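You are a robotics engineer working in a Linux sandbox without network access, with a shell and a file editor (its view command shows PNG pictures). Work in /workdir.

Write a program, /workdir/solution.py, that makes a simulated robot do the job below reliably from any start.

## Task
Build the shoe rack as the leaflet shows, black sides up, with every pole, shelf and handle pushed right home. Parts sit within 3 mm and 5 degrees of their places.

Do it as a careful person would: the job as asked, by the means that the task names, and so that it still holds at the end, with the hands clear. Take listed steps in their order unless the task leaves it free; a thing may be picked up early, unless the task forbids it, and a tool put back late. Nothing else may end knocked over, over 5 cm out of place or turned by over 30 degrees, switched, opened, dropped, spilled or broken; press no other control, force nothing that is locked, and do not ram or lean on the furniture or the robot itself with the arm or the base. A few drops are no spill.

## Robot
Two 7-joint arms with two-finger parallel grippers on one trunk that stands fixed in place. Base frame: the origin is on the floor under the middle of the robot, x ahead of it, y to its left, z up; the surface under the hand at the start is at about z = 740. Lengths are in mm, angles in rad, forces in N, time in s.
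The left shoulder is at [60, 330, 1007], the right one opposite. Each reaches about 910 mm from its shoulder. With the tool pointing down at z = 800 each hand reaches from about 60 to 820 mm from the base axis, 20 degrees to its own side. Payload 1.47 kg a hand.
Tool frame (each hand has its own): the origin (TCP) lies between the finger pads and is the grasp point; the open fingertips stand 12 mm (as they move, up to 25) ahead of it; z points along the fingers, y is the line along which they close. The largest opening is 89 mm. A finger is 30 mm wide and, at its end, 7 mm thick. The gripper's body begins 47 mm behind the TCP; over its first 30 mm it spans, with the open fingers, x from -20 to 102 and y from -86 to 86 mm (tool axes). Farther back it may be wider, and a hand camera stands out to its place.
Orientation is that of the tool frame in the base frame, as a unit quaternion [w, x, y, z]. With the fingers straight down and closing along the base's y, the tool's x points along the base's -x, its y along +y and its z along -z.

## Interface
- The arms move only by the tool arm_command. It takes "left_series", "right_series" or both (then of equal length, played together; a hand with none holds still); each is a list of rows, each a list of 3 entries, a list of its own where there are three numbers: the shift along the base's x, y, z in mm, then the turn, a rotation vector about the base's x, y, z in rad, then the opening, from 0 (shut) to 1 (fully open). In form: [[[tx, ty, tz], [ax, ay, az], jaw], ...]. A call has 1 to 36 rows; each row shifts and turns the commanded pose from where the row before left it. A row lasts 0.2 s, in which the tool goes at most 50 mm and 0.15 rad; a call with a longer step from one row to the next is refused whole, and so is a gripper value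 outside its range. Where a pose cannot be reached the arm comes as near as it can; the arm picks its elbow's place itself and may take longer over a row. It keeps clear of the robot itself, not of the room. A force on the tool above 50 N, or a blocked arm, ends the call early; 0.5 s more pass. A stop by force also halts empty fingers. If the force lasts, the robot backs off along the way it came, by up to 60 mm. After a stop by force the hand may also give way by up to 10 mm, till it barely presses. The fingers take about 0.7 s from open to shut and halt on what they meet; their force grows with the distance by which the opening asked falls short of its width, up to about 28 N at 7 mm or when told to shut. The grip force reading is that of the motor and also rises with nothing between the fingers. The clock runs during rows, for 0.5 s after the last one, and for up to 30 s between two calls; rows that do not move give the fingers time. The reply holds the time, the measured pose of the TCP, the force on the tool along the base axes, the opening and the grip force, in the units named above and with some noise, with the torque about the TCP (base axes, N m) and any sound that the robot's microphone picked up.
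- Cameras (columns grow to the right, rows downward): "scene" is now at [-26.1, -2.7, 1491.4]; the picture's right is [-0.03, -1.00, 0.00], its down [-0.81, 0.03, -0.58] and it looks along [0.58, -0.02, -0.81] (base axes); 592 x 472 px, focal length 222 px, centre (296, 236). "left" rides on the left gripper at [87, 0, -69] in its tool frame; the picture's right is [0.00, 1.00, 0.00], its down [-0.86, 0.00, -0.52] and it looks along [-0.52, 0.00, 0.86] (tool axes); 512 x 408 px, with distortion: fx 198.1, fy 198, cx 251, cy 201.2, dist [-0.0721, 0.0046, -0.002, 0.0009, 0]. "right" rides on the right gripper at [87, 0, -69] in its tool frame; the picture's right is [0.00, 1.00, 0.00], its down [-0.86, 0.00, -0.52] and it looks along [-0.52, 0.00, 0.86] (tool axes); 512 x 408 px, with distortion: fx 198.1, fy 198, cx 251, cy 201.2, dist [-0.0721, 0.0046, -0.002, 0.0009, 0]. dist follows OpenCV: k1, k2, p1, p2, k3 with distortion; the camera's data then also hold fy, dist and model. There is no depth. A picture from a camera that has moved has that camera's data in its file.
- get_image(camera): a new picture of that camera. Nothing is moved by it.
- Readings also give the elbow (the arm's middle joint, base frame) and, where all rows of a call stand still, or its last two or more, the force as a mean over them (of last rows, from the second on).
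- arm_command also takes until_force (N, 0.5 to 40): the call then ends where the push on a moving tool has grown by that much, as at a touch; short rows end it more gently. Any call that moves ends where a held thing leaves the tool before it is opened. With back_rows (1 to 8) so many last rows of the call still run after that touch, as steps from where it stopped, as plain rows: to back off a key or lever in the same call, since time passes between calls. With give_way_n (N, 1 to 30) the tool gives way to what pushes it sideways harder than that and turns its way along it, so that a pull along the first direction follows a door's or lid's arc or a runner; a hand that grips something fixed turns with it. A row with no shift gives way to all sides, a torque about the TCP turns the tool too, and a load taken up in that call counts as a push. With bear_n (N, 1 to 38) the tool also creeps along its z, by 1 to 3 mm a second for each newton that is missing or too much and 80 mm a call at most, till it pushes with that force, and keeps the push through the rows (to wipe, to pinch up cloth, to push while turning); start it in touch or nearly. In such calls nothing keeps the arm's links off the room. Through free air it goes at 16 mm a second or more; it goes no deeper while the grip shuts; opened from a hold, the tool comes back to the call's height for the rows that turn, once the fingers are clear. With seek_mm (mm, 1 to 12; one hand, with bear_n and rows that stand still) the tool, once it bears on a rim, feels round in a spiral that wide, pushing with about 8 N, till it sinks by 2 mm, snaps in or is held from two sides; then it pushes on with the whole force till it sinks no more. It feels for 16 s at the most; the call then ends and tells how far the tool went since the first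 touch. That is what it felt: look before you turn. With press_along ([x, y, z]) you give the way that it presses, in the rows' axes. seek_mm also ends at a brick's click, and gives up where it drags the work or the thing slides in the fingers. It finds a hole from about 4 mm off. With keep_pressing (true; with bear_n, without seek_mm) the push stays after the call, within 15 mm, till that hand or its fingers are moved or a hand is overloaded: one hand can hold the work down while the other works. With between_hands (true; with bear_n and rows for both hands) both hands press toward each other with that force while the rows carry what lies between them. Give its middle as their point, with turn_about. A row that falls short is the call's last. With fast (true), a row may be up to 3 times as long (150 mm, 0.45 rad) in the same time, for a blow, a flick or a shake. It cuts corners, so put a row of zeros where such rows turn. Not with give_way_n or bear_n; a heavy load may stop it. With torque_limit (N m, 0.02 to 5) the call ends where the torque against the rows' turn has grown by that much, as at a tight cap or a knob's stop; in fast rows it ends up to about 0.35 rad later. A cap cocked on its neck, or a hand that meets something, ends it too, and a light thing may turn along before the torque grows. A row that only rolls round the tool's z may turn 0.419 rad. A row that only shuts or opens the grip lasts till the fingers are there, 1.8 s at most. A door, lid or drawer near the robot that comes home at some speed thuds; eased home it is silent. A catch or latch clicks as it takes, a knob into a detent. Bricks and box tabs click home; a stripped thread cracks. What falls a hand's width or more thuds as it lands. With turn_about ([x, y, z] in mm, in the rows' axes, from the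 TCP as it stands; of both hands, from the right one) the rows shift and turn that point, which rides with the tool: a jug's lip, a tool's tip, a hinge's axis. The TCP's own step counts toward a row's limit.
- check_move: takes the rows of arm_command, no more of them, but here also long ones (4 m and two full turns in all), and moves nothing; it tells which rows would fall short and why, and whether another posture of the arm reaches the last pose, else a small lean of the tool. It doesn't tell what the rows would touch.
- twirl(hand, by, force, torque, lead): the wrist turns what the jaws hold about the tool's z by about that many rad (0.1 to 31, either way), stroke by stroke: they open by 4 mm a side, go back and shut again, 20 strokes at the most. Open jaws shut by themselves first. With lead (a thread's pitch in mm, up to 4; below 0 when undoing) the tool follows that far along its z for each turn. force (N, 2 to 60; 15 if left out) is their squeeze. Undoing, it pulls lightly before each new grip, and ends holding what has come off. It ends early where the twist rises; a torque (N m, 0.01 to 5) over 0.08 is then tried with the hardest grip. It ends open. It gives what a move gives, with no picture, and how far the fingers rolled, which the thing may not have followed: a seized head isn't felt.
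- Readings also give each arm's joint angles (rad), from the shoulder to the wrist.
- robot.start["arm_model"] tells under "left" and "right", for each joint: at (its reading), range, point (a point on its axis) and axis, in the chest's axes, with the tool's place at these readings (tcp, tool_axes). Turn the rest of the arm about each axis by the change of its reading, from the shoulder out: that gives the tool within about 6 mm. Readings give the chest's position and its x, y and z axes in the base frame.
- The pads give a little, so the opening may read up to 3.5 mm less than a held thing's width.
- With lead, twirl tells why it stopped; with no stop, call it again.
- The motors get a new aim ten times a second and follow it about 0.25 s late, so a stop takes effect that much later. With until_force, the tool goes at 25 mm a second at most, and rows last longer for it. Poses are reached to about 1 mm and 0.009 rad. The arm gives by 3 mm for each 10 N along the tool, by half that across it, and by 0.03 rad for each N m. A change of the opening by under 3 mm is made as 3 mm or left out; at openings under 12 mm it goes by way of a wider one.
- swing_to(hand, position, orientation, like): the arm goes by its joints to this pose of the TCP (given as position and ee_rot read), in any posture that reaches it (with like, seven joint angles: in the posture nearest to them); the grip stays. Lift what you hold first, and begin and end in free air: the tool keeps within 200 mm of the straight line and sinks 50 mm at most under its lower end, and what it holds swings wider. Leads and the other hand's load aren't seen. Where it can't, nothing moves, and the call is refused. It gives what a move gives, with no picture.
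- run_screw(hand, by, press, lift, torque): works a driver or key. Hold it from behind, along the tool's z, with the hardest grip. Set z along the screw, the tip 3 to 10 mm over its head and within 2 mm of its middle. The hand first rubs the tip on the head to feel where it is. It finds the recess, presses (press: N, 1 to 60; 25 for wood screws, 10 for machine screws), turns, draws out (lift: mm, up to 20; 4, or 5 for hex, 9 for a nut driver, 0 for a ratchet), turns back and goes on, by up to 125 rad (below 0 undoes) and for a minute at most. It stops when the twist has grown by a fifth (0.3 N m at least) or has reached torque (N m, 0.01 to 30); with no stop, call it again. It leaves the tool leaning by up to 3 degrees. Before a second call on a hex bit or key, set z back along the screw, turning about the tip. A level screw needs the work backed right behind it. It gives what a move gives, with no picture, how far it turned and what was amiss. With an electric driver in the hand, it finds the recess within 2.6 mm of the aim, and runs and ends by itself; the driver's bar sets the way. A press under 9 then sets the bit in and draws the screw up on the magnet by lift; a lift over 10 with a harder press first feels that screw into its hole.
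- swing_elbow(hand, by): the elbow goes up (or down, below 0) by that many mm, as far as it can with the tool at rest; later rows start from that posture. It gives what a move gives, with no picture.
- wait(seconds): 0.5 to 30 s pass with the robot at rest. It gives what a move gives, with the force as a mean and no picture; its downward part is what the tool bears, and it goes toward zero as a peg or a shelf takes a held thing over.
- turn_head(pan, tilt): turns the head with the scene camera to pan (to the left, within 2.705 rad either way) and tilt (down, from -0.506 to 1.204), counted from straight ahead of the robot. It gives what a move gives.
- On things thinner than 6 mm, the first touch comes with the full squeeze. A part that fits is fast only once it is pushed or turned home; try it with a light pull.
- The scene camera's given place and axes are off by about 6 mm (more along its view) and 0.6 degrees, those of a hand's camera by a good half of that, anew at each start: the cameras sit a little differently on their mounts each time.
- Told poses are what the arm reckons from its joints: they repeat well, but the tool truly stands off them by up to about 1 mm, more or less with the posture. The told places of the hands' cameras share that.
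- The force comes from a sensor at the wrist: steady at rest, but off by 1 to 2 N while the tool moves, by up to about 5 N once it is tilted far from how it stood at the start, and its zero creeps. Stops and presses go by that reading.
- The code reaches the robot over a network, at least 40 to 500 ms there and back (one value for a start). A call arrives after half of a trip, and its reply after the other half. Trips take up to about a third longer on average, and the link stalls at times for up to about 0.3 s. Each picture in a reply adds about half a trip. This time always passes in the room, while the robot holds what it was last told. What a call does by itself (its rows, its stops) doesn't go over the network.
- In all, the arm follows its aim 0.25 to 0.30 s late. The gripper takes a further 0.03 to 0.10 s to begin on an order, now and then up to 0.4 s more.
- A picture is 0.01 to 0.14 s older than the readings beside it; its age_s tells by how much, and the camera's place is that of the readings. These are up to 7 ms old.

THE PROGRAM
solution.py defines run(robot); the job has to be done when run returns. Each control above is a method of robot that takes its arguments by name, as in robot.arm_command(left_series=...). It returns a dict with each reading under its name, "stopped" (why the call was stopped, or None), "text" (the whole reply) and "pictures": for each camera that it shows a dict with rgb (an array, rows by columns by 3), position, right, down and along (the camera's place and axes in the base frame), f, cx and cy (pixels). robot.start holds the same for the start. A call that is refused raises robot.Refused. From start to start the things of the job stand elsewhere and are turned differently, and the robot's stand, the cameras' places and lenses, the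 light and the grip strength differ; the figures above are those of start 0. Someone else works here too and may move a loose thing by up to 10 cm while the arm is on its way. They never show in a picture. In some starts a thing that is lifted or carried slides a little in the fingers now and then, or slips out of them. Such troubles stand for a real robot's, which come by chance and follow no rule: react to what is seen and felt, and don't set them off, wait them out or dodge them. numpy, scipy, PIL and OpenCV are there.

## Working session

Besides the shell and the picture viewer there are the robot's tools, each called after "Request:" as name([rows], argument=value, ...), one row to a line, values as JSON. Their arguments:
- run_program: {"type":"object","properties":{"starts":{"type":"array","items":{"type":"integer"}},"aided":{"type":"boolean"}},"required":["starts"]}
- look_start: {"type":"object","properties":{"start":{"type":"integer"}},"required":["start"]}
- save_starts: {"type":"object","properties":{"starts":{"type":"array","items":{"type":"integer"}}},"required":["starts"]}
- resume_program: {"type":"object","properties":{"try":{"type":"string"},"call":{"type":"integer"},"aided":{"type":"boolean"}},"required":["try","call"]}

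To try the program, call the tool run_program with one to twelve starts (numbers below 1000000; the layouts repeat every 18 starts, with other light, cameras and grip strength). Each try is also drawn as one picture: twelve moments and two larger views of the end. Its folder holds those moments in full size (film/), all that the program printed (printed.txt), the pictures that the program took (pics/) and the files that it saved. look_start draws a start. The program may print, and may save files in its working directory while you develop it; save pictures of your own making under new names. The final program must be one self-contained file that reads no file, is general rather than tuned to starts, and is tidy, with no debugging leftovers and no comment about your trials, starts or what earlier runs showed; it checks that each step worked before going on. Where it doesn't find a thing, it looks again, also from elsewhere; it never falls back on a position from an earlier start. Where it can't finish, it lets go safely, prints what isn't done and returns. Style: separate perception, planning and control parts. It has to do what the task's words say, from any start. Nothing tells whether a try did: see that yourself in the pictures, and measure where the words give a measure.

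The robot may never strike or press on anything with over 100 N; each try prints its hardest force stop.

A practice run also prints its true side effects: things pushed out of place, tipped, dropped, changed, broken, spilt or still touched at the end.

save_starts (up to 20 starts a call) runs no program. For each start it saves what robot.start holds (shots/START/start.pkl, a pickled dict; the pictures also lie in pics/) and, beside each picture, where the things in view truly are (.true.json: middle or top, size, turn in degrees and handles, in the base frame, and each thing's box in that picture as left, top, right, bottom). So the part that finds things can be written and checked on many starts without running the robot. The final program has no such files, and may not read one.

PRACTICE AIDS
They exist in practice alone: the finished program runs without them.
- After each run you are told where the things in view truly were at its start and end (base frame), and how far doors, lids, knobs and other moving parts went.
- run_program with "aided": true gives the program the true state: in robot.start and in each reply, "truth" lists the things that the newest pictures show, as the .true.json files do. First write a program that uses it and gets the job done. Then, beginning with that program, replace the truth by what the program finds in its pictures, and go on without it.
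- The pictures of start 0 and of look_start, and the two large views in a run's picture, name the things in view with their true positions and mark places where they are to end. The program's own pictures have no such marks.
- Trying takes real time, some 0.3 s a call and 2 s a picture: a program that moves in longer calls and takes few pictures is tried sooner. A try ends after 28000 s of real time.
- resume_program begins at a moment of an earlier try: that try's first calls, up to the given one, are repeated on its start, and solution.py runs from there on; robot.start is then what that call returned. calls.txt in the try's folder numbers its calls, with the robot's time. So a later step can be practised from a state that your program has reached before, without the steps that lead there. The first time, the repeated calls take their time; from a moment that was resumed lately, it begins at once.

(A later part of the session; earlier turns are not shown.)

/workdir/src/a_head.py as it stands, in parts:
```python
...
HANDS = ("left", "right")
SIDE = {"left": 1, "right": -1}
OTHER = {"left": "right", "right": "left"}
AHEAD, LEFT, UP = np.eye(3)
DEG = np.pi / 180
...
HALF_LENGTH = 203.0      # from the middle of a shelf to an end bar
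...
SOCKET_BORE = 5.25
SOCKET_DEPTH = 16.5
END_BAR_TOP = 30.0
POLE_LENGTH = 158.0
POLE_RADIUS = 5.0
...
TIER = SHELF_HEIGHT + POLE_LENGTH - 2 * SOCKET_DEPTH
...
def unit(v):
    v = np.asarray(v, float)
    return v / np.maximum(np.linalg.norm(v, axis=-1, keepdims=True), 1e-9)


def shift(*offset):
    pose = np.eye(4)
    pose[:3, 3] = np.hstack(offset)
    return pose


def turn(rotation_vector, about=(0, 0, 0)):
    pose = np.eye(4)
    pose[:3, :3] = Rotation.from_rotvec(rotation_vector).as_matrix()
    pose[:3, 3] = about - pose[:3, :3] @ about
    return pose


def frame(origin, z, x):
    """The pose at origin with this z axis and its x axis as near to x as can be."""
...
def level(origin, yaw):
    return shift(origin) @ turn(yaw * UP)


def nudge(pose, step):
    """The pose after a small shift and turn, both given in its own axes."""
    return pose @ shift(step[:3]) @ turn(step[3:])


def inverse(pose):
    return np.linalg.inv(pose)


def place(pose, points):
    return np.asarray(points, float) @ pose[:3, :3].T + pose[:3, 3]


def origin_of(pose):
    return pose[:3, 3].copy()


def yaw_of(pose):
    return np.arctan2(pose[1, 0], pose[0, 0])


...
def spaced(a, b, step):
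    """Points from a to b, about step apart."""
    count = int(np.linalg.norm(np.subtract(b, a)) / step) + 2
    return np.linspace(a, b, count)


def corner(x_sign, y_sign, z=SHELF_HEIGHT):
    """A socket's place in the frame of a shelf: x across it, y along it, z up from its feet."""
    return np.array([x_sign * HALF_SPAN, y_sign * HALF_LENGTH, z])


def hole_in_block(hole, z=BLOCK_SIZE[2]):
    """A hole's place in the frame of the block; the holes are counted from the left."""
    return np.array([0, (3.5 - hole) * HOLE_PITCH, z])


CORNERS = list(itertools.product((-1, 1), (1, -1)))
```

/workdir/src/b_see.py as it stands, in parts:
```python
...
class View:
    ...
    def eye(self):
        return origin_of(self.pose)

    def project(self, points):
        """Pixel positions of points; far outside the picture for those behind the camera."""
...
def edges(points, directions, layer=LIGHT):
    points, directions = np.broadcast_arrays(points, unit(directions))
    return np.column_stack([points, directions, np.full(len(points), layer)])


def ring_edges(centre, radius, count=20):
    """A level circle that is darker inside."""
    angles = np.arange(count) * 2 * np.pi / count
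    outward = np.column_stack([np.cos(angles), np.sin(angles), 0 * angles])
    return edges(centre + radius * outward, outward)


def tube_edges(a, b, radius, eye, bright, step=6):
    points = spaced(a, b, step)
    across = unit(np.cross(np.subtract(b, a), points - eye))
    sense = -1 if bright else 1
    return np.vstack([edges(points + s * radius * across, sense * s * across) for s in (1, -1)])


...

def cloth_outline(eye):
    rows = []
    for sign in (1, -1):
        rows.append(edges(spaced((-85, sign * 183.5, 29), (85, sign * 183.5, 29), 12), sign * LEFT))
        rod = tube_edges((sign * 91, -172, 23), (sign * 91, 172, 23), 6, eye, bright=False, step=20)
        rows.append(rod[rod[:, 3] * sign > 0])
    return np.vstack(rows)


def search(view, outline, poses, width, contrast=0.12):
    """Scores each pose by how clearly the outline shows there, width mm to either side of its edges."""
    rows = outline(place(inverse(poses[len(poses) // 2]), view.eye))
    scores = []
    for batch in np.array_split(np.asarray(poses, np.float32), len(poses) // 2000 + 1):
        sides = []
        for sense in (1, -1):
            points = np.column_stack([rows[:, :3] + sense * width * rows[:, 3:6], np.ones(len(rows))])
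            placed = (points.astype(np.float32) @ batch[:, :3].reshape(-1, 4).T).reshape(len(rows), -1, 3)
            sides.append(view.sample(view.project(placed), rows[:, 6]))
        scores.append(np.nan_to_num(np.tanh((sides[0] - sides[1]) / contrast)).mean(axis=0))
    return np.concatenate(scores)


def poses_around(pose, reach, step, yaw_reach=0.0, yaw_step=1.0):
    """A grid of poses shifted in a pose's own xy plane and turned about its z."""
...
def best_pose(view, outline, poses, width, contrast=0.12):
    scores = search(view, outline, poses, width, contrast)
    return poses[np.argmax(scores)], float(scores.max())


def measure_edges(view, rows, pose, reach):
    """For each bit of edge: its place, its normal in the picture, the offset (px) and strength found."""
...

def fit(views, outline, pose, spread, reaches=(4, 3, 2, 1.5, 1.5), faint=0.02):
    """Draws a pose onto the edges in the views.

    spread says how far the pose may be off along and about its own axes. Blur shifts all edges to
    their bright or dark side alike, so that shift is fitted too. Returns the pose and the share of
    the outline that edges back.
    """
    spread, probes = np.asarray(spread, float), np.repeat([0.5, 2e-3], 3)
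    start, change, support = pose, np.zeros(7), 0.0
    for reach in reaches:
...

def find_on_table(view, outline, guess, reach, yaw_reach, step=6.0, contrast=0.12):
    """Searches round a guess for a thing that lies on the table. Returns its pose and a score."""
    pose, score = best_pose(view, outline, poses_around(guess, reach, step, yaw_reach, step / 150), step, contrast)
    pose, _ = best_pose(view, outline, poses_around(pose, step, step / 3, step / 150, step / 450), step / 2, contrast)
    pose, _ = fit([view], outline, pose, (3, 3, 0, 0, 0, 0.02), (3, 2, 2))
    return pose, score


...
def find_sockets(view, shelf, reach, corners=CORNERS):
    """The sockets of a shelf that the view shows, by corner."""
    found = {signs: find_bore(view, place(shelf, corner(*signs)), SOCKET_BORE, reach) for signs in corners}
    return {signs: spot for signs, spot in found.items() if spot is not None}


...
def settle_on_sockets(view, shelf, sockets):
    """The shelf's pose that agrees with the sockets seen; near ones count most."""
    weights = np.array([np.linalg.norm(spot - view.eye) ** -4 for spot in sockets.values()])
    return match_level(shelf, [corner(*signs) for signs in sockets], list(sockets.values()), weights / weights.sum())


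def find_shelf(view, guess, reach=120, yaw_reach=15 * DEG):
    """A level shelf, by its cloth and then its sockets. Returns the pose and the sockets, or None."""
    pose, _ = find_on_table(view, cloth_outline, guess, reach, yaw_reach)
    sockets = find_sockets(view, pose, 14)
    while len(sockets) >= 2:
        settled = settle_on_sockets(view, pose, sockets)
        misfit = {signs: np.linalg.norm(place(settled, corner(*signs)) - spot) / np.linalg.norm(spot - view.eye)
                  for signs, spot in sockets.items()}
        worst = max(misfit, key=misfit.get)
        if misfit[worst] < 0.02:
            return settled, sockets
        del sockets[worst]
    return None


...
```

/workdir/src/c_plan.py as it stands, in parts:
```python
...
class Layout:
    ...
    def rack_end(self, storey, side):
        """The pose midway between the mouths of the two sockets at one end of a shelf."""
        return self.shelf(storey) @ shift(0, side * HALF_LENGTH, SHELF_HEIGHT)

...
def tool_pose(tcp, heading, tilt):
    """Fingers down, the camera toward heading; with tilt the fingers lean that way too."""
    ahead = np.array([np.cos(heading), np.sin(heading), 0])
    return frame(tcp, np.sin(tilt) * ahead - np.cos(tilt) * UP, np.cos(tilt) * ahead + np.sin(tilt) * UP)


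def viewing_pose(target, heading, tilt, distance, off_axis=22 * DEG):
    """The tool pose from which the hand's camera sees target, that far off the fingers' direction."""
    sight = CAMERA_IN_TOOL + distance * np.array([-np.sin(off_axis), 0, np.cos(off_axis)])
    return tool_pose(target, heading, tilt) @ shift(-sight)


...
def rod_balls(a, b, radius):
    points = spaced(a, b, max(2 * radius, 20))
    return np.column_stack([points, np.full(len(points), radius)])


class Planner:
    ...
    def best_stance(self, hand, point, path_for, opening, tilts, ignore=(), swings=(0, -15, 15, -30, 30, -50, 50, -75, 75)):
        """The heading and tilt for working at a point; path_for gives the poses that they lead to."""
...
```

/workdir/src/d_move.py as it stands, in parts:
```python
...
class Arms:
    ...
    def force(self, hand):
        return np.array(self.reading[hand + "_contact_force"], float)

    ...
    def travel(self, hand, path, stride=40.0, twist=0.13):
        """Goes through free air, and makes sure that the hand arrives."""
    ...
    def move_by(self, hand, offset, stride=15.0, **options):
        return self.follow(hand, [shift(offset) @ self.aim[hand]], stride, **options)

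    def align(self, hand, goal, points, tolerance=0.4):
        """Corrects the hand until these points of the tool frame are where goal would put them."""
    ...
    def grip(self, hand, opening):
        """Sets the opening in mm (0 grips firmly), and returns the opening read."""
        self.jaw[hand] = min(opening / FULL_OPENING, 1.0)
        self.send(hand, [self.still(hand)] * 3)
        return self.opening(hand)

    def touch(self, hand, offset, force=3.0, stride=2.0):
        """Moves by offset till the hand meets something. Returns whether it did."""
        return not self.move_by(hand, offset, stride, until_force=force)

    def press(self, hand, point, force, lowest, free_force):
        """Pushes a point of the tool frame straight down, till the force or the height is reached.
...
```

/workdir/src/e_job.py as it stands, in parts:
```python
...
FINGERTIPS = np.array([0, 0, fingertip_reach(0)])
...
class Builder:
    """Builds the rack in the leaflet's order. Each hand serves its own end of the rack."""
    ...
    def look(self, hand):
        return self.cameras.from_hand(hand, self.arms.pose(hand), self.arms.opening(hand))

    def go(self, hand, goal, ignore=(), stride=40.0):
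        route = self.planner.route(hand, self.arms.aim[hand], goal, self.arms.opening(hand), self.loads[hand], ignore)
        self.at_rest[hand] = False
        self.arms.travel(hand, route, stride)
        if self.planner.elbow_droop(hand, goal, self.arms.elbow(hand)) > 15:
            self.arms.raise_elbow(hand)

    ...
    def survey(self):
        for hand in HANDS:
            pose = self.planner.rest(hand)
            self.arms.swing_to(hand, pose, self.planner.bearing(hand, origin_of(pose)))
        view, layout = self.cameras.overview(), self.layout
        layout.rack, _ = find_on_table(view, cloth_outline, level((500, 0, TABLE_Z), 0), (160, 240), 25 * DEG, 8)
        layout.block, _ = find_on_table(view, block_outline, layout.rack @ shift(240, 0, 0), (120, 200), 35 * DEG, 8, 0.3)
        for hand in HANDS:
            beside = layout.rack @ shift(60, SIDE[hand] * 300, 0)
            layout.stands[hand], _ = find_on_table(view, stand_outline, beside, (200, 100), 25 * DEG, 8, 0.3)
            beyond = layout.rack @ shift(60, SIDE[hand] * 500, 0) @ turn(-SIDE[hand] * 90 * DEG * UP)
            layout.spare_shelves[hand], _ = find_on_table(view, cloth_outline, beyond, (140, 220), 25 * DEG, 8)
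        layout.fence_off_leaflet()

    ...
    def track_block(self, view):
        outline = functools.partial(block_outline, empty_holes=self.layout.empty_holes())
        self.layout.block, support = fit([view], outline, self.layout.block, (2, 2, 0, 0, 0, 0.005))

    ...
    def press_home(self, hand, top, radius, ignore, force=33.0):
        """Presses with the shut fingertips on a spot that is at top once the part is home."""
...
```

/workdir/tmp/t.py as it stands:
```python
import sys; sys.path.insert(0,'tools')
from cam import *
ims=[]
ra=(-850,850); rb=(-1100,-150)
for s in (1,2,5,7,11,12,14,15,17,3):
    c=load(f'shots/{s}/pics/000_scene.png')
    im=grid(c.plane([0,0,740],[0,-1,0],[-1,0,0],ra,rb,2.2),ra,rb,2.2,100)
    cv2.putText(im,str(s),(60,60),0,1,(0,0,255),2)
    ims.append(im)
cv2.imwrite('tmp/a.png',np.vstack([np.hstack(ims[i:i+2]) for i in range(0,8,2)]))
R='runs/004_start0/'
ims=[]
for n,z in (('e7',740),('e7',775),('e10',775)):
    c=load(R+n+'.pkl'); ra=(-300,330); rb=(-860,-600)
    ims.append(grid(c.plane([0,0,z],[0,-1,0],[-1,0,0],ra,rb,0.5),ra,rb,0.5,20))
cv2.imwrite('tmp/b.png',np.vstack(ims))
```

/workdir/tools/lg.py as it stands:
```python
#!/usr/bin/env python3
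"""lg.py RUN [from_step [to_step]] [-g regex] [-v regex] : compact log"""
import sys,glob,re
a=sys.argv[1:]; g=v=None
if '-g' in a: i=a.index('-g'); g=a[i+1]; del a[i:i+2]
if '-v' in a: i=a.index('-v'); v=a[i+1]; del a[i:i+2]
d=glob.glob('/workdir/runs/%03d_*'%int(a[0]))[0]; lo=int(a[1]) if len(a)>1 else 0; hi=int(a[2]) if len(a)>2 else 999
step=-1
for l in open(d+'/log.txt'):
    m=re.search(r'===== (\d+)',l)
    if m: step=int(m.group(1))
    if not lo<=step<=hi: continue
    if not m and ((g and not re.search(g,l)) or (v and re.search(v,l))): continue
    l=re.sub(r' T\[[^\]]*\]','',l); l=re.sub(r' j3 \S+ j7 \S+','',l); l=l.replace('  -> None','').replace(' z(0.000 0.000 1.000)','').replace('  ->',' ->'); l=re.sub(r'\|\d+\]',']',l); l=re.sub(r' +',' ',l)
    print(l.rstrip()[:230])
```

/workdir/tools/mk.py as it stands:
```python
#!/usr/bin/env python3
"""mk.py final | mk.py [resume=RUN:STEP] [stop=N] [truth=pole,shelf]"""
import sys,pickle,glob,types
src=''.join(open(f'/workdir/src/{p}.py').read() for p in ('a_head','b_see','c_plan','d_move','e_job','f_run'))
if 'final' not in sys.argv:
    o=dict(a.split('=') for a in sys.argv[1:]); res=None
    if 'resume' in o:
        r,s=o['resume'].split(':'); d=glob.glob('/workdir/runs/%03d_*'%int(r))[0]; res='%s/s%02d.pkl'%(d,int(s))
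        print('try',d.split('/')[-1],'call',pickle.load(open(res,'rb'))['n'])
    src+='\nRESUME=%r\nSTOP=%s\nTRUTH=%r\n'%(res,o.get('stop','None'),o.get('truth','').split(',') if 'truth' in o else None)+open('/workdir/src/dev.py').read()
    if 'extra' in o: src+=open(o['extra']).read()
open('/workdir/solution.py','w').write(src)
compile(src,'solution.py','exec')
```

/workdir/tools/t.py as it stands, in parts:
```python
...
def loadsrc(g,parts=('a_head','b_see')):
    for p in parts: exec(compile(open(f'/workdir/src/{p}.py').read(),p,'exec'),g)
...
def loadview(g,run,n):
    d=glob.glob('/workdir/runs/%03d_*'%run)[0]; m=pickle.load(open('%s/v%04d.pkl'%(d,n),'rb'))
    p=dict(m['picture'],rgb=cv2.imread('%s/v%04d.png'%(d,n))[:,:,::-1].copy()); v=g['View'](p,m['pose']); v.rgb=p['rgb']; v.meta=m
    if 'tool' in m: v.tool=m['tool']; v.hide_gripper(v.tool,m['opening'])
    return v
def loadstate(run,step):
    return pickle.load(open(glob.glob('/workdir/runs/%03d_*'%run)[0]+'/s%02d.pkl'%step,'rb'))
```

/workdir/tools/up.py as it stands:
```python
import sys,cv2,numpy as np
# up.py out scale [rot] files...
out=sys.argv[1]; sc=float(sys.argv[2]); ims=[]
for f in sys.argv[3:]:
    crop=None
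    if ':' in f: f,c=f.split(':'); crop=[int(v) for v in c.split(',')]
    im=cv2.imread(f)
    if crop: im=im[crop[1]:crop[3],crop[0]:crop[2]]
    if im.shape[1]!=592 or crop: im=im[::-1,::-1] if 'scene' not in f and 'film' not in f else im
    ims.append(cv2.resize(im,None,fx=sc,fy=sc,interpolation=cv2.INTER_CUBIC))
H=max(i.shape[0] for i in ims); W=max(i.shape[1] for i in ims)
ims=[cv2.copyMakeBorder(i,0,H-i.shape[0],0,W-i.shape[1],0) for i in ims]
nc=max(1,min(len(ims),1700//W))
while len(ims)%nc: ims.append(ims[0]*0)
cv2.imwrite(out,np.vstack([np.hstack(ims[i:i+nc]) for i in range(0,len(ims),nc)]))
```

View /workdir/tmp/o.png

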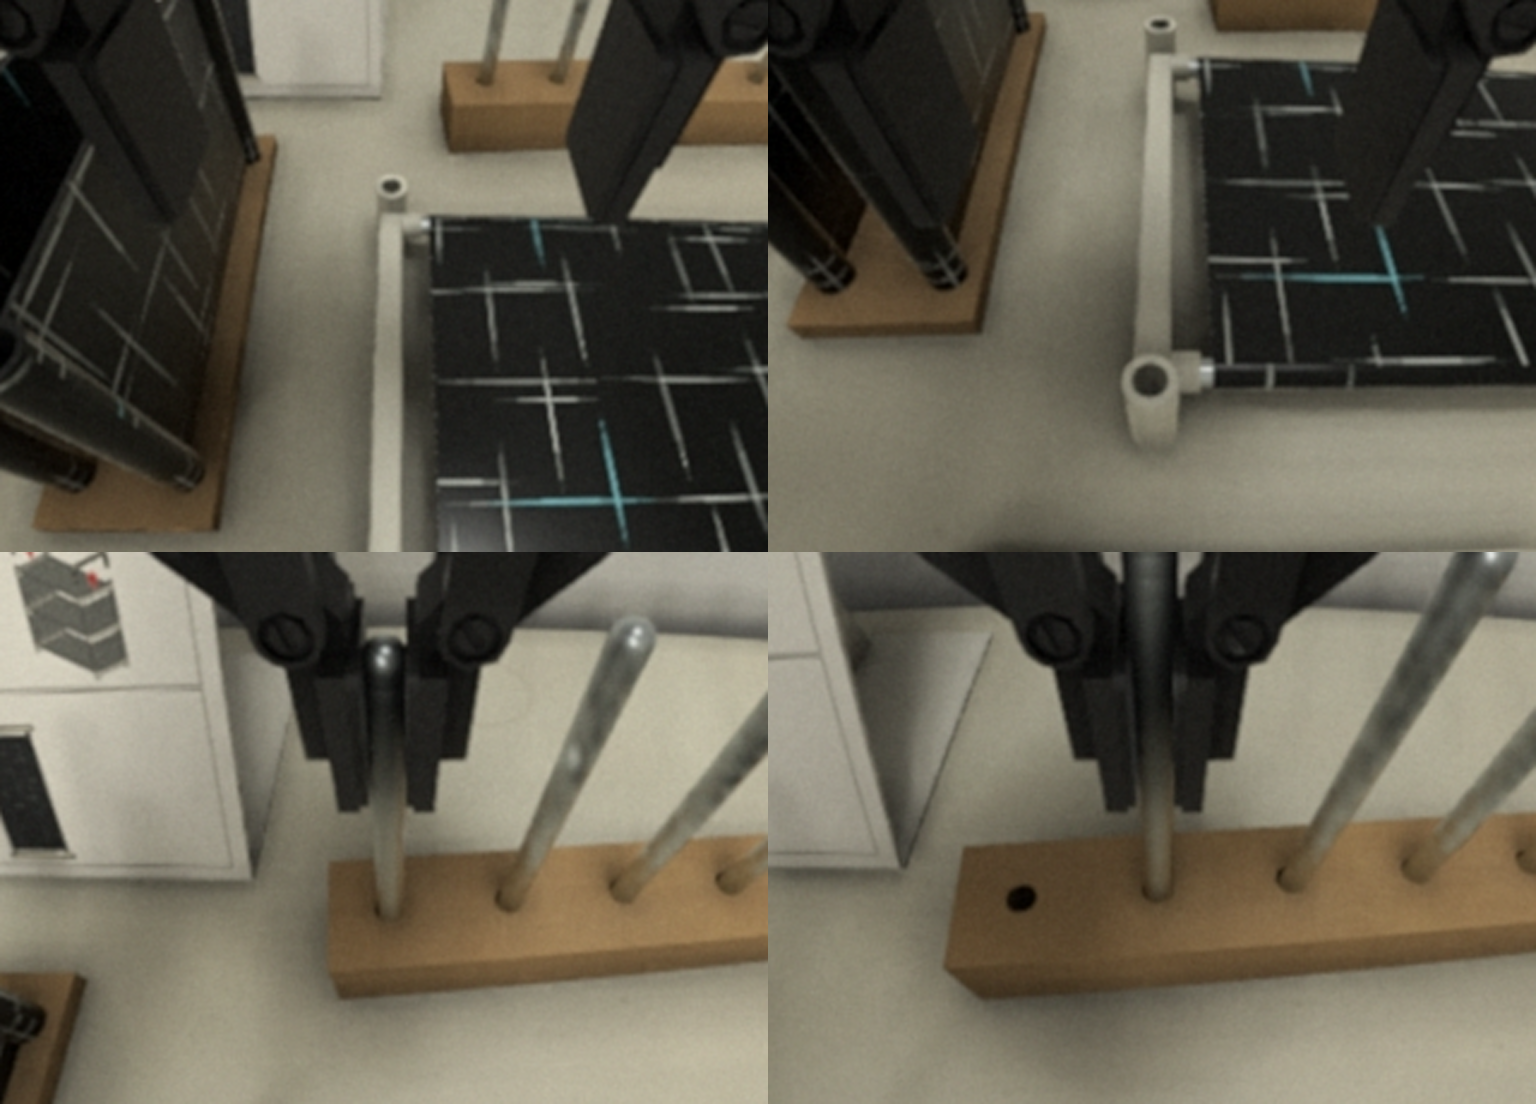

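```bash
cd /workdir && python3 - <<'E'
def sub(path, a, b, n=1):
    s=open(path).read(); assert s.count(a)>=1,(path,a); open(path,'w').write(s.replace(a,b,n))
sub('src/a_head.py','END_BAR_TOP = 30.0\n','END_BAR_TOP = 33.0\nEND_BAR_WIDTH = 12.0\n')
sub('src/a_head.py','''def nudge(pose, step):
    """The pose after a small shift and turn, both given in its own axes."""
    return pose @ shift(step[:3]) @ turn(step[3:])''','''def nudge(pose, step, pivot=(0, 0, 0)):
    """The pose after a small shift and a turn about a pivot, all given in its own axes."""
    return pose @ shift(step[:3]) @ turn(step[3:], pivot)''')
s=open('src/b_see.py').read()
a=s.index('def cloth_outline'); b=s.index('def search')
s=s[:a]+'''def cloth_outline(eye):
    rows = []
    for sign in (1, -1):
        rows.append(edges(spaced((-85, sign * 183.5, 30), (85, sign * 183.5, 30), 12), sign * LEFT))
        rod = tube_edges((sign * 91, -172, 24), (sign * 91, 172, 24), 6, eye, bright=False, step=20)
        rows.append(rod[rod[:, 3] * sign > 0])
    return np.vstack(rows)


def shelf_outline(eye, open_sockets=()):
    rows = [cloth_outline(eye)] + [ring_edges(corner(*signs), SOCKET_BORE) for signs in open_sockets]
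    for end, edge in itertools.product((1, -1), (1, -1)):
        y = end * HALF_LENGTH + edge * END_BAR_WIDTH / 2
        rows.append(edges(spaced((-78, y, END_BAR_TOP), (78, y, END_BAR_TOP), 12), -edge * LEFT))
    return np.vstack(rows)


'''+s[b:]
s=s.replace("def fit(views, outline, pose, spread, reaches=(4, 3, 2, 1.5, 1.5), faint=0.02):","def fit(view, outline, pose, spread, reaches=(4, 3, 2, 1.5, 1.5), faint=0.02, pivot=(0, 0, 0)):")
a=s.index('    """Draws a pose onto the edges in the views.'); b=s.index('def find_on_table')
s=s[:a]+'''    """Draws a pose onto the edges in the view.

    spread says how far the pose may be off along and about its own axes. Blur shifts all edges to
    their bright or dark side alike, so that shift is fitted too. Returns the pose and the share of
    the outline that edges back.
    """
    spread, probes = np.asarray(spread, float), np.repeat([0.5, 2e-3], 3)
    start, change, support = pose, np.zeros(7), 0.0
    for reach in reaches:
        rows = outline(place(inverse(pose), view.eye))
        points, across, offsets, strength = measure_edges(view, rows, pose, reach)
        local = place(inverse(pose), points)
        moves = [view.project(place(nudge(pose, probe, pivot), local)) - view.project(points) for probe in np.diag(probes)]
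        slopes = np.column_stack([np.einsum("kni,ni->nk", moves, across) / probes * spread, np.full(len(offsets), 0.4)])
        weights = strength ** 2 / (strength ** 2 + faint ** 2)
        step, change[6] = np.zeros(7), 0
        for scale in (reach, reach / 2, reach / 2.5, reach / 2.5):
            trust = weights / (1 + ((offsets - slopes @ step) / scale) ** 2) ** 2 / 0.5 ** 2
            step = np.linalg.solve(slopes.T * trust @ slopes + np.eye(7), slopes.T * trust @ offsets - change)
        change += step
        pose = nudge(start, change[:6] * spread, pivot)
        support = float(np.sum(weights * (np.abs(offsets - slopes @ step) < 0.8)) / len(rows))
    return pose, support


'''+s[b:]
s=s.replace("fit([view], ","fit(view, ")
open('src/b_see.py','w').write(s)
sub('src/e_job.py','fit([view], ','fit(view, ')
E
cat > tmp/a.py <<'E'
import sys; sys.path.insert(0,'tools')
from t import *
loadsrc(globals())
np.set_printoptions(precision=1,suppress=True,linewidth=200)
st=loadstate(14,3); rack=st['layout']['rack']; mounts=st['cameras']['mount']
r2=loadstate(14,7)['layout']['rack']; print(origin_of(r2),yaw_of(r2)/DEG)
rng=np.random.default_rng(0)
for run,n in [(14,n) for n in (7,9,12,14,16,24,28,30,32,34,36,41,43,55)]+[(16,n) for n in (241,247,252,265,271,276)]:
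    v=loadview(globals(),run,n); v.pose=v.tool@mounts[v.meta['name']]
    R=rack if run==14 else level((459,-35.5,740),-0.45*DEG)
    g=R@shift(*rng.uniform(-60,60,2),0)@turn(UP*rng.uniform(-.1,.1))
    p,s=find_on_table(v,cloth_outline,g,100,12*DEG)
    p2,s2=best_pose(v,shelf_outline,poses_around(p,(4,18),2.0,0.01,0.005),2.5)
    p3,sup=fit(v,shelf_outline,p2,(3,3,0,0,0,0.02),(3,2,1.5))
    d=inverse(R)@p3; side=SIDE[v.meta['name']]
    print(n,origin_of(inverse(R)@p)[:2],'%.2f %.2f %.2f'%(s,s2,sup),origin_of(d)[:2],'%.2f'%(yaw_of(d)/DEG),'end',(place(d,(0,side*203,0))-(0,side*203,0))[:2])
E
python3 tmp/a.py
```

```text
[458.8 -35.7 740. ] -0.2569154110607241
7 [ 0.8 -0.6] 0.90 0.92 0.86 [ 0.8 -0.4] 0.28 end [-0.2 -0.4]
9 [ 0.4 12.8] 0.67 0.59 0.50 [0.5 0.1] 0.15 end [-0.   0.1]Traceback (most recent call last):
  File "/workdir/tmp/a.py", line 9, in <module>
    v=loadview(globals(),run,n); v.pose=v.tool@mounts[v.meta['name']]
  File "/workdir/tools/t.py", line 24, in loadview
    d=glob.glob('/workdir/runs/%03d_*'%run)[0]; m=pickle.load(open('%s/v%04d.pkl'%(d,n),'rb'))
                                                              ~~~~^^^^^^^^^^^^^^^^^^^^^^^^^^^
FileNotFoundError: [Errno 2] No such file or directory: '/workdir/runs/014_start0/v0012.pkl'
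```

```bash
cd /workdir && sed -i 's/(7,9,12,14,16,24,28/(7,9,11,13,15,17,24,28/; s/    v=loadview(globals(),run,n); v.pose/    try: v=loadview(globals(),run,n)\n    except Exception: continue\n    v.pose/' tmp/a.py && python3 tmp/a.py
```

```text
[458.8 -35.7 740. ] -0.2569154110607241
7 [ 0.8 -0.6] 0.90 0.92 0.86 [ 0.8 -0.4] 0.28 end [-0.2 -0.4]
9 [ 0.4 12.8] 0.67 0.59 0.50 [0.5 0.1] 0.15 end [-0.   0.1]
11 [ 1.  14.7] 0.59 0.51 0.52 [ 1.  -0.3] 0.30 end [-0.1 -0.3]
13 [1.3 6.2] 0.72 0.59 0.53 [ 1.4 -0.3] 0.26 end [ 0.5 -0.3]
15 [-0.3 13.9] 0.71 0.57 0.58 [-0.3  0. ] 0.30 end [-1.4  0. ]
24 [ 1.6 12.1] 0.73 0.52 0.50 [ 1.7 -0.3] 0.32 end [ 0.5 -0.3]
28 [-0.2  0.4] 0.90 0.94 0.89 [-0.2  0.3] 0.01 end [-0.1  0.3]
30 [ -0.1 -12.4] 0.60 0.45 0.42 [-0.2  0.2] -0.02 end [-0.2  0.2]
32 [  0.5 -14.3] 0.60 0.51 0.45 [0.6 0.2] -0.08 end [0.3 0.2]
34 [0.3 3.6] 0.81 0.69 0.72 [0.3 0.3] 0.06 end [0.5 0.3]
36 [ -1.1 -13.1] 0.71 0.57 0.56 [-1.   0.3] -0.05 end [-1.2  0.3]
41 [-1.  -0.5] 0.64 0.72 0.67 [-0.9 -0.7] -0.02 end [-1.  -0.7]
43 [  0.4 -12.3] 0.76 0.59 0.51 [0.4 0.6] -0.06 end [0.2 0.6]
55 [ 1.7 13.5] 0.51 0.51 0.47 [ 1.8 -0.3] 0.26 end [ 0.9 -0.3]
241 [-1.3  3.4] 0.90 0.79 0.86 [-1.3  0.6] -0.06 end [-1.5  0.6]
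247 [ -1.3 -12.5] 0.82 0.73 0.76 [-1.2  0.6] -0.02 end [-1.3  0.6]
252 [ -0.6 -13.2] 0.78 0.65 0.71 [-0.7  0. ] 0.33 end [0.5 0. ]
265 [ 1.8 -0. ] 0.94 0.87 0.88 [1.8 0.3] 0.45 end [0.1 0.3]
271 [1.4 4.1] 0.91 0.86 0.81 [ 1.4 -0.6] 0.54 end [-0.5 -0.6]
276 [ 0.5 -0.7] 0.77 0.71 0.56 [0.5 1. ] 0.53 end [-1.4  1. ]
```

```bash
cd /workdir && python3 - <<'E'
def sub(path, a, b, n=1):
    s=open(path).read(); assert s.count(a)>=1,(path,a); open(path,'w').write(s.replace(a,b,n))
sub('src/b_see.py','(sign * 91, -172, 24), (sign * 91, 172, 24)','(sign * 91, -172, 27), (sign * 91, 172, 27)')
sub('src/b_see.py','''def find_shelf(view, guess, reach=120, yaw_reach=15 * DEG):
    """A level shelf, by its cloth and then its sockets. Returns the pose and the sockets, or None."""
    pose, _ = find_on_table(view, cloth_outline, guess, reach, yaw_reach)
    sockets = find_sockets(view, pose, 14)
''','''def find_shelf_outline(view, guess, reach=120, yaw_reach=15 * DEG):
    """A level shelf, by its cloth and then its end bars. Returns the pose and the share backed by edges."""
    pose, _ = find_on_table(view, cloth_outline, guess, reach, yaw_reach)
    pose, _ = best_pose(view, shelf_outline, poses_around(pose, (4, 18), 2.0, 0.01, 0.005), 2.5)
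    return fit(view, shelf_outline, pose, (3, 3, 0, 0, 0, 0.02), (3, 2, 1.5))


def find_held_shelf(view, guess, held_side):
    """The pose of a shelf that hangs by one end bar, from a view of its other end, or None."""
    far = [signs for signs in CORNERS if signs[1] != held_side]
    outline, pivot = functools.partial(shelf_outline, open_sockets=far), corner(0, held_side, END_BAR_TOP)
    steps = itertools.product(np.arange(-3, 3.1, 1.5), np.arange(-0.09, 0.091, 0.005), np.arange(-0.04, 0.041, 0.004))
    pose, _ = best_pose(view, outline, np.array([nudge(guess, (0, y, 0, pitch, 0, yaw), pivot) for y, pitch, yaw in steps]), 2.0)
    pose, _ = fit(view, outline, pose, (1, 2, 1, 0.02, 0.01, 0.02), (3, 2, 1.5), pivot=pivot)
    sockets = find_sockets(view, pose, 3, far)
    return settle_on_sockets(view, pose, sockets) if len(sockets) == 2 else None


def find_shelf(view, guess, reach=120, yaw_reach=15 * DEG):
    """A level shelf, by its outline and then its sockets. Returns the pose and the sockets, or None."""
    pose, _ = find_shelf_outline(view, guess, reach, yaw_reach)
    sockets = find_sockets(view, pose, 8)
''')
sub('src/a_head.py','''def hole_in_block(''','''def shelf_between(near, far, near_side, across):
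    """The pose of a shelf from the middles of its ends, at socket height, and the direction across it."""
    along = unit(near - far) * near_side
    return frame(near, np.cross(across, along), np.cross(along, np.cross(across, along))) @ shift(-corner(0, near_side))


def hole_in_block(''')
sub('src/e_job.py','turn(-SIDE[hand] * 90 * DEG * UP)','turn(SIDE[hand] * 90 * DEG * UP)')
sub('src/e_job.py','''            break
''','''            steps.append((f"shelf {storey + 2}", self.fit_shelf, (HANDS[storey], storey + 1)))
''')
s=open('src/e_job.py').read()
s+='''
    # ---- shelves ----

    def watch_end(self, hand, storey):
        """Brings the hand's camera over its end of the rack, clear of a shelf that comes to this storey."""
        target = place(self.layout.rack_end(storey, SIDE[hand]), (0, -SIDE[hand] * 30, 25))

        def pose_for(heading, tilt):
            return [viewing_pose(target, heading, tilt, 250, 14 * DEG)]

        tilts = [tilt * DEG for tilt in (20, 30, 40, 50)]
        self.arms.grip(hand, 60)
        self.go(hand, pose_for(*self.planner.best_stance(hand, target, pose_for, 60, tilts, swings=(0, -20, 20)))[0])

    def track_rack(self, hand):
        layout = self.layout
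        pose, support = find_shelf_outline(self.look(hand), layout.shelf(layout.top_level))
        layout.rack = pose @ shift(-layout.top_level * TIER * UP)

    def fit_shelf(self, hand, storey):
        layout, arms, side, watcher = self.layout, self.arms, SIDE[hand], OTHER[hand]
        self.watch_end(watcher, storey)
        self.watch_end(hand, storey)
        self.track_rack(hand)
        near_goal = origin_of(layout.rack_end(storey, side))
        held = self.fetch_shelf(hand, storey)
        self.go(hand, layout.shelf(storey) @ shift(0, side * 130, SOCKET_DEPTH + 35) @ inverse(held), stride=25.0)
        self.track_rack(watcher)
        home = shelf_between(near_goal, origin_of(layout.rack_end(storey, -side)), side, layout.rack[:3, 0])
        ends = [corner(0, 1), corner(0, -1)]
        for rise in (30, 10, 6):
            hover = shift((SOCKET_DEPTH + rise) * UP) @ home @ inverse(held)
            arms.travel(hand, [hover], 15.0)
            arms.align(hand, hover, place(held, ends), 1.0)
            believed = arms.pose(hand) @ held
            seen = find_held_shelf(self.look(watcher), believed, side)
            held = inverse(arms.pose(hand)) @ shelf_between(place(believed, corner(0, side)), place(seen, corner(0, -side)),
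                                                            side, believed[:3, 0])
        hover = shift((SOCKET_DEPTH + 5) * UP) @ home @ inverse(held)
        arms.align(hand, hover, place(held, ends), 1.0)
        self.look(hand)
        free = arms.force(hand)
        arms.touch(hand, -18 * UP, 4.0)
        find_held_shelf(self.look(watcher), arms.pose(hand) @ held, side)
        arms.press(hand, place(held, corner(0, side)), 10.0, near_goal[2], free)
        find_held_shelf(self.look(watcher), arms.pose(hand) @ held, side)
        arms.grip(hand, 18)
        self.loads[hand] = None
        layout.top_level = storey
        arms.move_by(hand, 60 * UP)
        self.look(watcher)
        for presser in (watcher, hand, watcher, hand):
            self.press_home(presser, place(layout.shelf(storey), corner(0, SIDE[presser], END_BAR_TOP)), 0, [("shelf", storey)], 44.0)
            self.look(presser)

    def fetch_shelf(self, hand, storey):
        """Lifts the hand's spare shelf by its near end bar. Returns the shelf's pose in the tool frame."""
        layout, arms, side = self.layout, self.arms, SIDE[hand]
        hold = tool_pose(corner(0, side, END_BAR_TOP + 9), 0, 0)
        arms.grip(hand, 40)
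        self.go(hand, layout.spare_shelves[hand] @ tool_pose(corner(-0.2, side, 170), 0, 15 * DEG))
        shelf, sockets = find_shelf(self.look(hand), layout.spare_shelves[hand])
        layout.spare_shelves[hand] = shelf
        self.go(hand, shelf @ tool_pose(corner(-0.2, side, 130), 0, 15 * DEG))
        shelf, sockets = find_shelf(self.look(hand), shelf)
        arms.grip(hand, 20)
        self.go(hand, shift(32 * UP) @ shelf @ hold, [("spare", hand)])
        arms.align(hand, shift(22 * UP) @ shelf @ hold, FINGERTIPS)
        arms.touch(hand, -12 * UP)
        arms.grip(hand, 14.5)
        arms.touch(hand, (place(shelf, origin_of(hold)) - origin_of(arms.aim[hand])) * UP)
        arms.grip(hand, 0)
        held = inverse(arms.pose(hand)) @ shelf
        self.look(hand)
        del layout.spare_shelves[hand]
        self.loads[hand] = np.vstack([rod_balls(*place(held, [corner(x, 1, 23), corner(x, -1, 23)]), 23) for x in (-0.9, 0, 0.9)])
        arms.move_by(hand, 25 * UP, 6.0)
        self.look(hand)
        back = -np.clip(arms.aim[hand][0, 3] - 300, 0, 50) * AHEAD
        arms.travel(hand, [shift(back + (storey * TIER + SOCKET_DEPTH + 10) * UP) @ arms.aim[hand]], 25.0)
        self.look(hand)
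        return held
'''
open('src/e_job.py','w').write(s)
E
python3 tmp/a.py | tail -20 | awk '{printf "%s %s | ", $1, $0 ~ /end/ ? substr($0,index($0,"end")) : ""}'; echo
cat > tmp/x.py <<'E'
_fs=Builder.fit_shelf
def fs(self,hand,storey):
    if storey==1:
        for h in HANDS: self.layout.spare_shelves[h]=self.layout.spare_shelves[h]@turn(np.pi*UP)
    _fs(self,hand,storey)
Builder.fit_shelf=fs
E
python3 tools/mk.py resume=16:9 stop=10 truth=shelf extra=tmp/x.py
```

```text
7 end [-0.7 -0.4] | 9 end [-0.5  0.1] | 11 end [ 0.2 -0.2] | 13 end [-0.  -0.5] | 15 end [-1.3  0. ] | 24 end [ 0.3 39.2] | 28 end [-0.6  0.3] | 30 end [-0.7  0.2] | 32 end [0.8 0.3] | 34 end [0.2 0.3] | 36 end [-1.   0.3] | 41 end [-0.8 -0.7] | 43 end [-0.1  0.9] | 55 end [ 1.  -0.3] | 241 end [-1.2  0.5] | 247 end [-1.   0.6] | 252 end [0.5 0.1] | 265 end [0.2 0.3] | 271 end [-0.1 -0.9] | 276 end [-1.1  0.4] | 
try 016_start0 call 276
```

```bash
cd /workdir && sed -i 's/(sign \* 91, -172, 27), (sign \* 91, 172, 27)/(sign * 91, -172, 24), (sign * 91, 172, 24)/; s/poses_around(pose, (4, 18), 2.0, 0.01, 0.005), 2.5)/poses_around(pose, (4, 80), 2.0, 0.01, 0.005), 2.5)/' src/b_see.py && python3 tools/mk.py resume=16:9 stop=10 truth=shelf extra=tmp/x.py
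```

```text
try 016_start0 call 276
```

Request:
resume_program(try="016_start0", call=276, aided=true)

```text
start 0: the program ran to its end; ended at 405 s after 29 calls; force stops 0; side effects: sr shelf is still touched; picture: runs/017_start0/film.png
truly, at the start (base frame, mm): cloth shelf middle [461.0, -37.0, 763.0], turned -90.0 degrees; cloth shelf middle [470.0, 460.0, 763.0], turned 1.0 degrees; cloth shelf middle [473.0, -503.0, 763.0], turned -1.0 degrees; steel pole middle [667.0, 102.0, 825.0], turned -86.0 degrees; steel pole middle [674.0, 52.0, 825.0], turned -86.0 degrees; steel pole middle [675.0, 5.0, 825.0], turned -86.0 degrees; steel pole middle [679.0, -46.0, 825.0], turned -86.0 degrees; sleeved panel middle [525.0, 258.0, 812.0], turned -88.0 degrees; sleeved panel middle [470.0, -299.0, 812.0], turned -90.0 degrees; steel pole middle [683.0, -96.0, 825.0], turned -86.0 degrees; steel pole middle [689.0, -144.0, 825.0], turned -86.0 degrees; steel pole middle [694.0, -197.0, 825.0], turned -86.0 degrees; steel pole middle [698.0, -245.0, 825.0], turned -86.0 degrees; sleeved panel middle [524.0, 308.0, 812.0], turned -88.0 degrees; sleeved panel middle [470.0, -349.0, 812.0], turned -90.0 degrees; rack handle middle [279.0, 130.0, 748.0], turned -1.0 degrees
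truly, at the end (base frame, mm): cloth shelf middle [460.0, -46.0, 763.0], turned -90.0 degrees; cloth shelf middle [519.0, -25.0, 949.0], turned -73.0 degrees; cloth shelf middle [473.0, -503.0, 763.0], turned -1.0 degrees; steel pole middle [667.0, 102.0, 825.0], turned -86.0 degrees; steel pole middle [674.0, 52.0, 825.0], turned -86.0 degrees; steel pole middle [562.0, 155.0, 850.0], turned -26.0 degrees; steel pole middle [359.0, 157.0, 850.0], turned -53.0 degrees; sleeved panel middle [462.0, 156.0, 846.0], turned -90.0 degrees; sleeved panel middle [458.0, -252.0, 846.0], turned -91.0 degrees; steel pole middle [356.0, -249.0, 849.0], turned -139.0 degrees; steel pole middle [559.0, -251.0, 849.0], turned -141.0 degrees; steel pole middle [694.0, -197.0, 825.0], turned -86.0 degrees; steel pole middle [698.0, -245.0, 825.0], turned -86.0 degrees; sleeved panel middle [524.0, 308.0, 812.0], turned -88.0 degrees; sleeved panel middle [470.0, -349.0, 812.0], turned -90.0 degrees; rack handle middle [279.0, 130.0, 748.0], turned -1.0 degrees
step 9 shelf 2 call 305 TypeError("'NoneType' object is not subscriptable")
calls 305 clock 404.9 cpu 2
```

```bash
cd /workdir && python3 tools/lg.py 17 -v 'find_on_table|best_stance' | sed 's/sh\[473, -503, 763\]|-1.0,0//g'
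```

```text
[276] ===== 9 shelf 2
[277] grip -> 60.100 right at <300.2 -475.6 1180.4 y-31.43 z(-0.003 0.005 -1.000)> F[ 0. 0.2 -0.5] o60.1 sw14
[277] route [(377, -233, 1136)] gap 190 stretch 467
[278] travel right at <377.7 -233.3 1135.8 y16.76 z(0.320 0.101 -0.942)> F[0.6 0. 0. ] o60.1 sw-8
[279] grip -> 60.100 left at <459.2 167.5 978.8 y0.00 z(0.084 -0.000 -0.996)> F[-0.5 0.4 0.5] o60.1 sw-2
[279] route [(384, 174, 1136)] gap 58 stretch 398
[280] travel left at <382.6 174.8 1135.9 y-25.81 z(0.309 -0.150 -0.939)> F[-0.2 0.1 0.2] o60.1 sw-4
[281] view 281 left
[281] truth
[281] find_shelf_outline -> (<461.5 -36.1 740.0 y0.21>, 0.709)
[282] grip -> 40.200 left at <382.5 174.8 1135.9 y-25.79 z(0.307 -0.151 -0.940)> F[-0.4 0.1 0.8] o40.2 sw-4
[282] route [(279, 444, 910)] gap 100 stretch 392
[283] travel left at <278.6 445.4 909.8 y90.46 z(-0.007 0.255 -0.967)> F[-0.5 0. 0.2] o40.2 sw-15
[284] view 284 left
[284] truth
[284] find_shelf_outline -> (<469.9 459.8 740.0 y90.77>, 0.486)
[284] find_sockets -> {(-1, 1):[268.3 356.5 786. ], (1, 1):[265.7 559. 786. ]}
[284] find_shelf -> (<470.0 460.3 740.0 y90.75>, {(-1, 1):[268.3 356.5 786. ], (1, 1):[265.7 559. 786. ]})
[284] route [(267, 437, 870)] gap 60 stretch 202
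[285] travel left at <266.9 438.4 870.7 y90.29 z(-0.006 0.258 -0.966)> F[-0.4 0. 0.2] o40.2 sw-15
[286] view 286 left
[286] truth
[286] find_shelf_outline -> (<470.0 459.8 740.0 y90.72>, 0.365)
[286] find_sockets -> {(-1, 1):[268.3 356.2 786. ], (1, 1):[265.8 558.8 786. ]}
[286] find_shelf -> (<470.0 459.9 740.0 y90.71>, {(-1, 1):[268.3 356.2 786. ], (1, 1):[265.8 558.8 786. ]})
[287] grip -> 19.900 left at <266.8 438.3 870.6 y90.80 z(-0.006 0.257 -0.966)> F[-0.4 0.1 0.1] o19.9 sw-15
[287] route [(267, 457, 814)] gap 51 stretch 176
[288] travel left at <266.3 458.5 814.7 y90.81 z(-0.004 -0.004 -1.000)> F[-0.6 0.2 0.2] o19.9 sw-1
[292] align left at <267.4 457.1 803.5 y90.81 z(-0.003 -0.000 -1.000)> F[-0.7 0.2 0.2] o19.9 sw-1
[293] touch -> False left at <267.3 457.5 791.9 y90.81 z(-0.003 -0.000 -1.000)> F[-0.3 0.2 0.4] o19.9 sw-1
[294] grip -> 14.800 left at <267.2 457.5 791.9 y90.81 z(-0.003 -0.000 -1.000)> F[-0.4 0. 0.2] o14.8 sw-1
[295] touch -> True left at <267.4 457.8 790.1 y90.81 z(-0.003 -0.000 -1.000)> F[-0.7 0.1 1.3] o14.8 sw-1
[296] grip -> 12.100 left at <267.4 457.7 790.0 y90.81 z(-0.003 -0.000 -1.000)> F[-0.6 0.2 0.5] o12.1 sw-1
[297] view 297 left
[297] truth
[299] view 299 left
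[299] truth sh[469, 460, 782]|1.0,2
[300] travel left at <266.6 457.0 1012.1 y90.81 z(-0.001 -0.001 -1.000)> F[-0.4 0.3 -0.4] o12.1 sw-1
[301] view 301 left
[301] truth sh[469, 460, 979]|1.0,2
[301] route [(267, 458, 1053), (461, 297, 1053), (461, 297, 1012)] gap 35 stretch 438
[302] travel left at <460.5 296.2 1012.8 y0.34 z(0.002 0.002 -1.000)> F[-0.6 0.2 -0.7] o12.9 sw-3
[303] view 303 right
[303] truth sh[463, 96, 955]|-90.0,8
[303] find_shelf_outline -> (<564.8 -27.6 740.0 y4.35>, 0.272)
[304] travel left at <462.0 166.5 1007.4 y16.68 z(-0.008 -0.001 -1.000)> F[-0.4 0.9 -1. ] o12.9 sw-3
[304] align left at <462.0 166.5 1007.4 y16.68 z(-0.008 -0.001 -1.000)> F[-0.4 0.9 -1. ] o12.9 sw-3
[305] view 305 right
[305] truth sh[460, -46, 763]|-90.0,0 sh[519, -25, 949]|-73.0,8
[305] find_sockets -> {}
[305] find_held_shelf
[305] EXC Traceback (most recent call last):
 File "solution.py", line 1234, in g
 try: return method(*a)
 ~~~~~~^^^^
 File "solution.py", line 1251, in fs
 _fs(self,hand,storey)
 ~~~^^^^^^^^^^^^^^^^^^
 File "solution.py", line 1095, in fit_shelf
 held = inverse(arms.pose(hand)) @ shelf_between(place(believed, corner(0, side)), place(seen, corner(0, -side)),
 ~~~~~^^^^^^^^^^^^^^^^^^^^^^^^
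 File "solution.py", line 99, in place
 return np.asarray(points, float) @ pose[:3, :3].T + pose[:3, 3]
 ~~~~^^^^^^^^
TypeError: 'NoneType' object is not subscriptable
```

```bash
cd /workdir && python3 tools/up.py tmp/o.png 1.6 runs/017_start0/v0{286,297,301,303}.png
```

```text
(no output)
```

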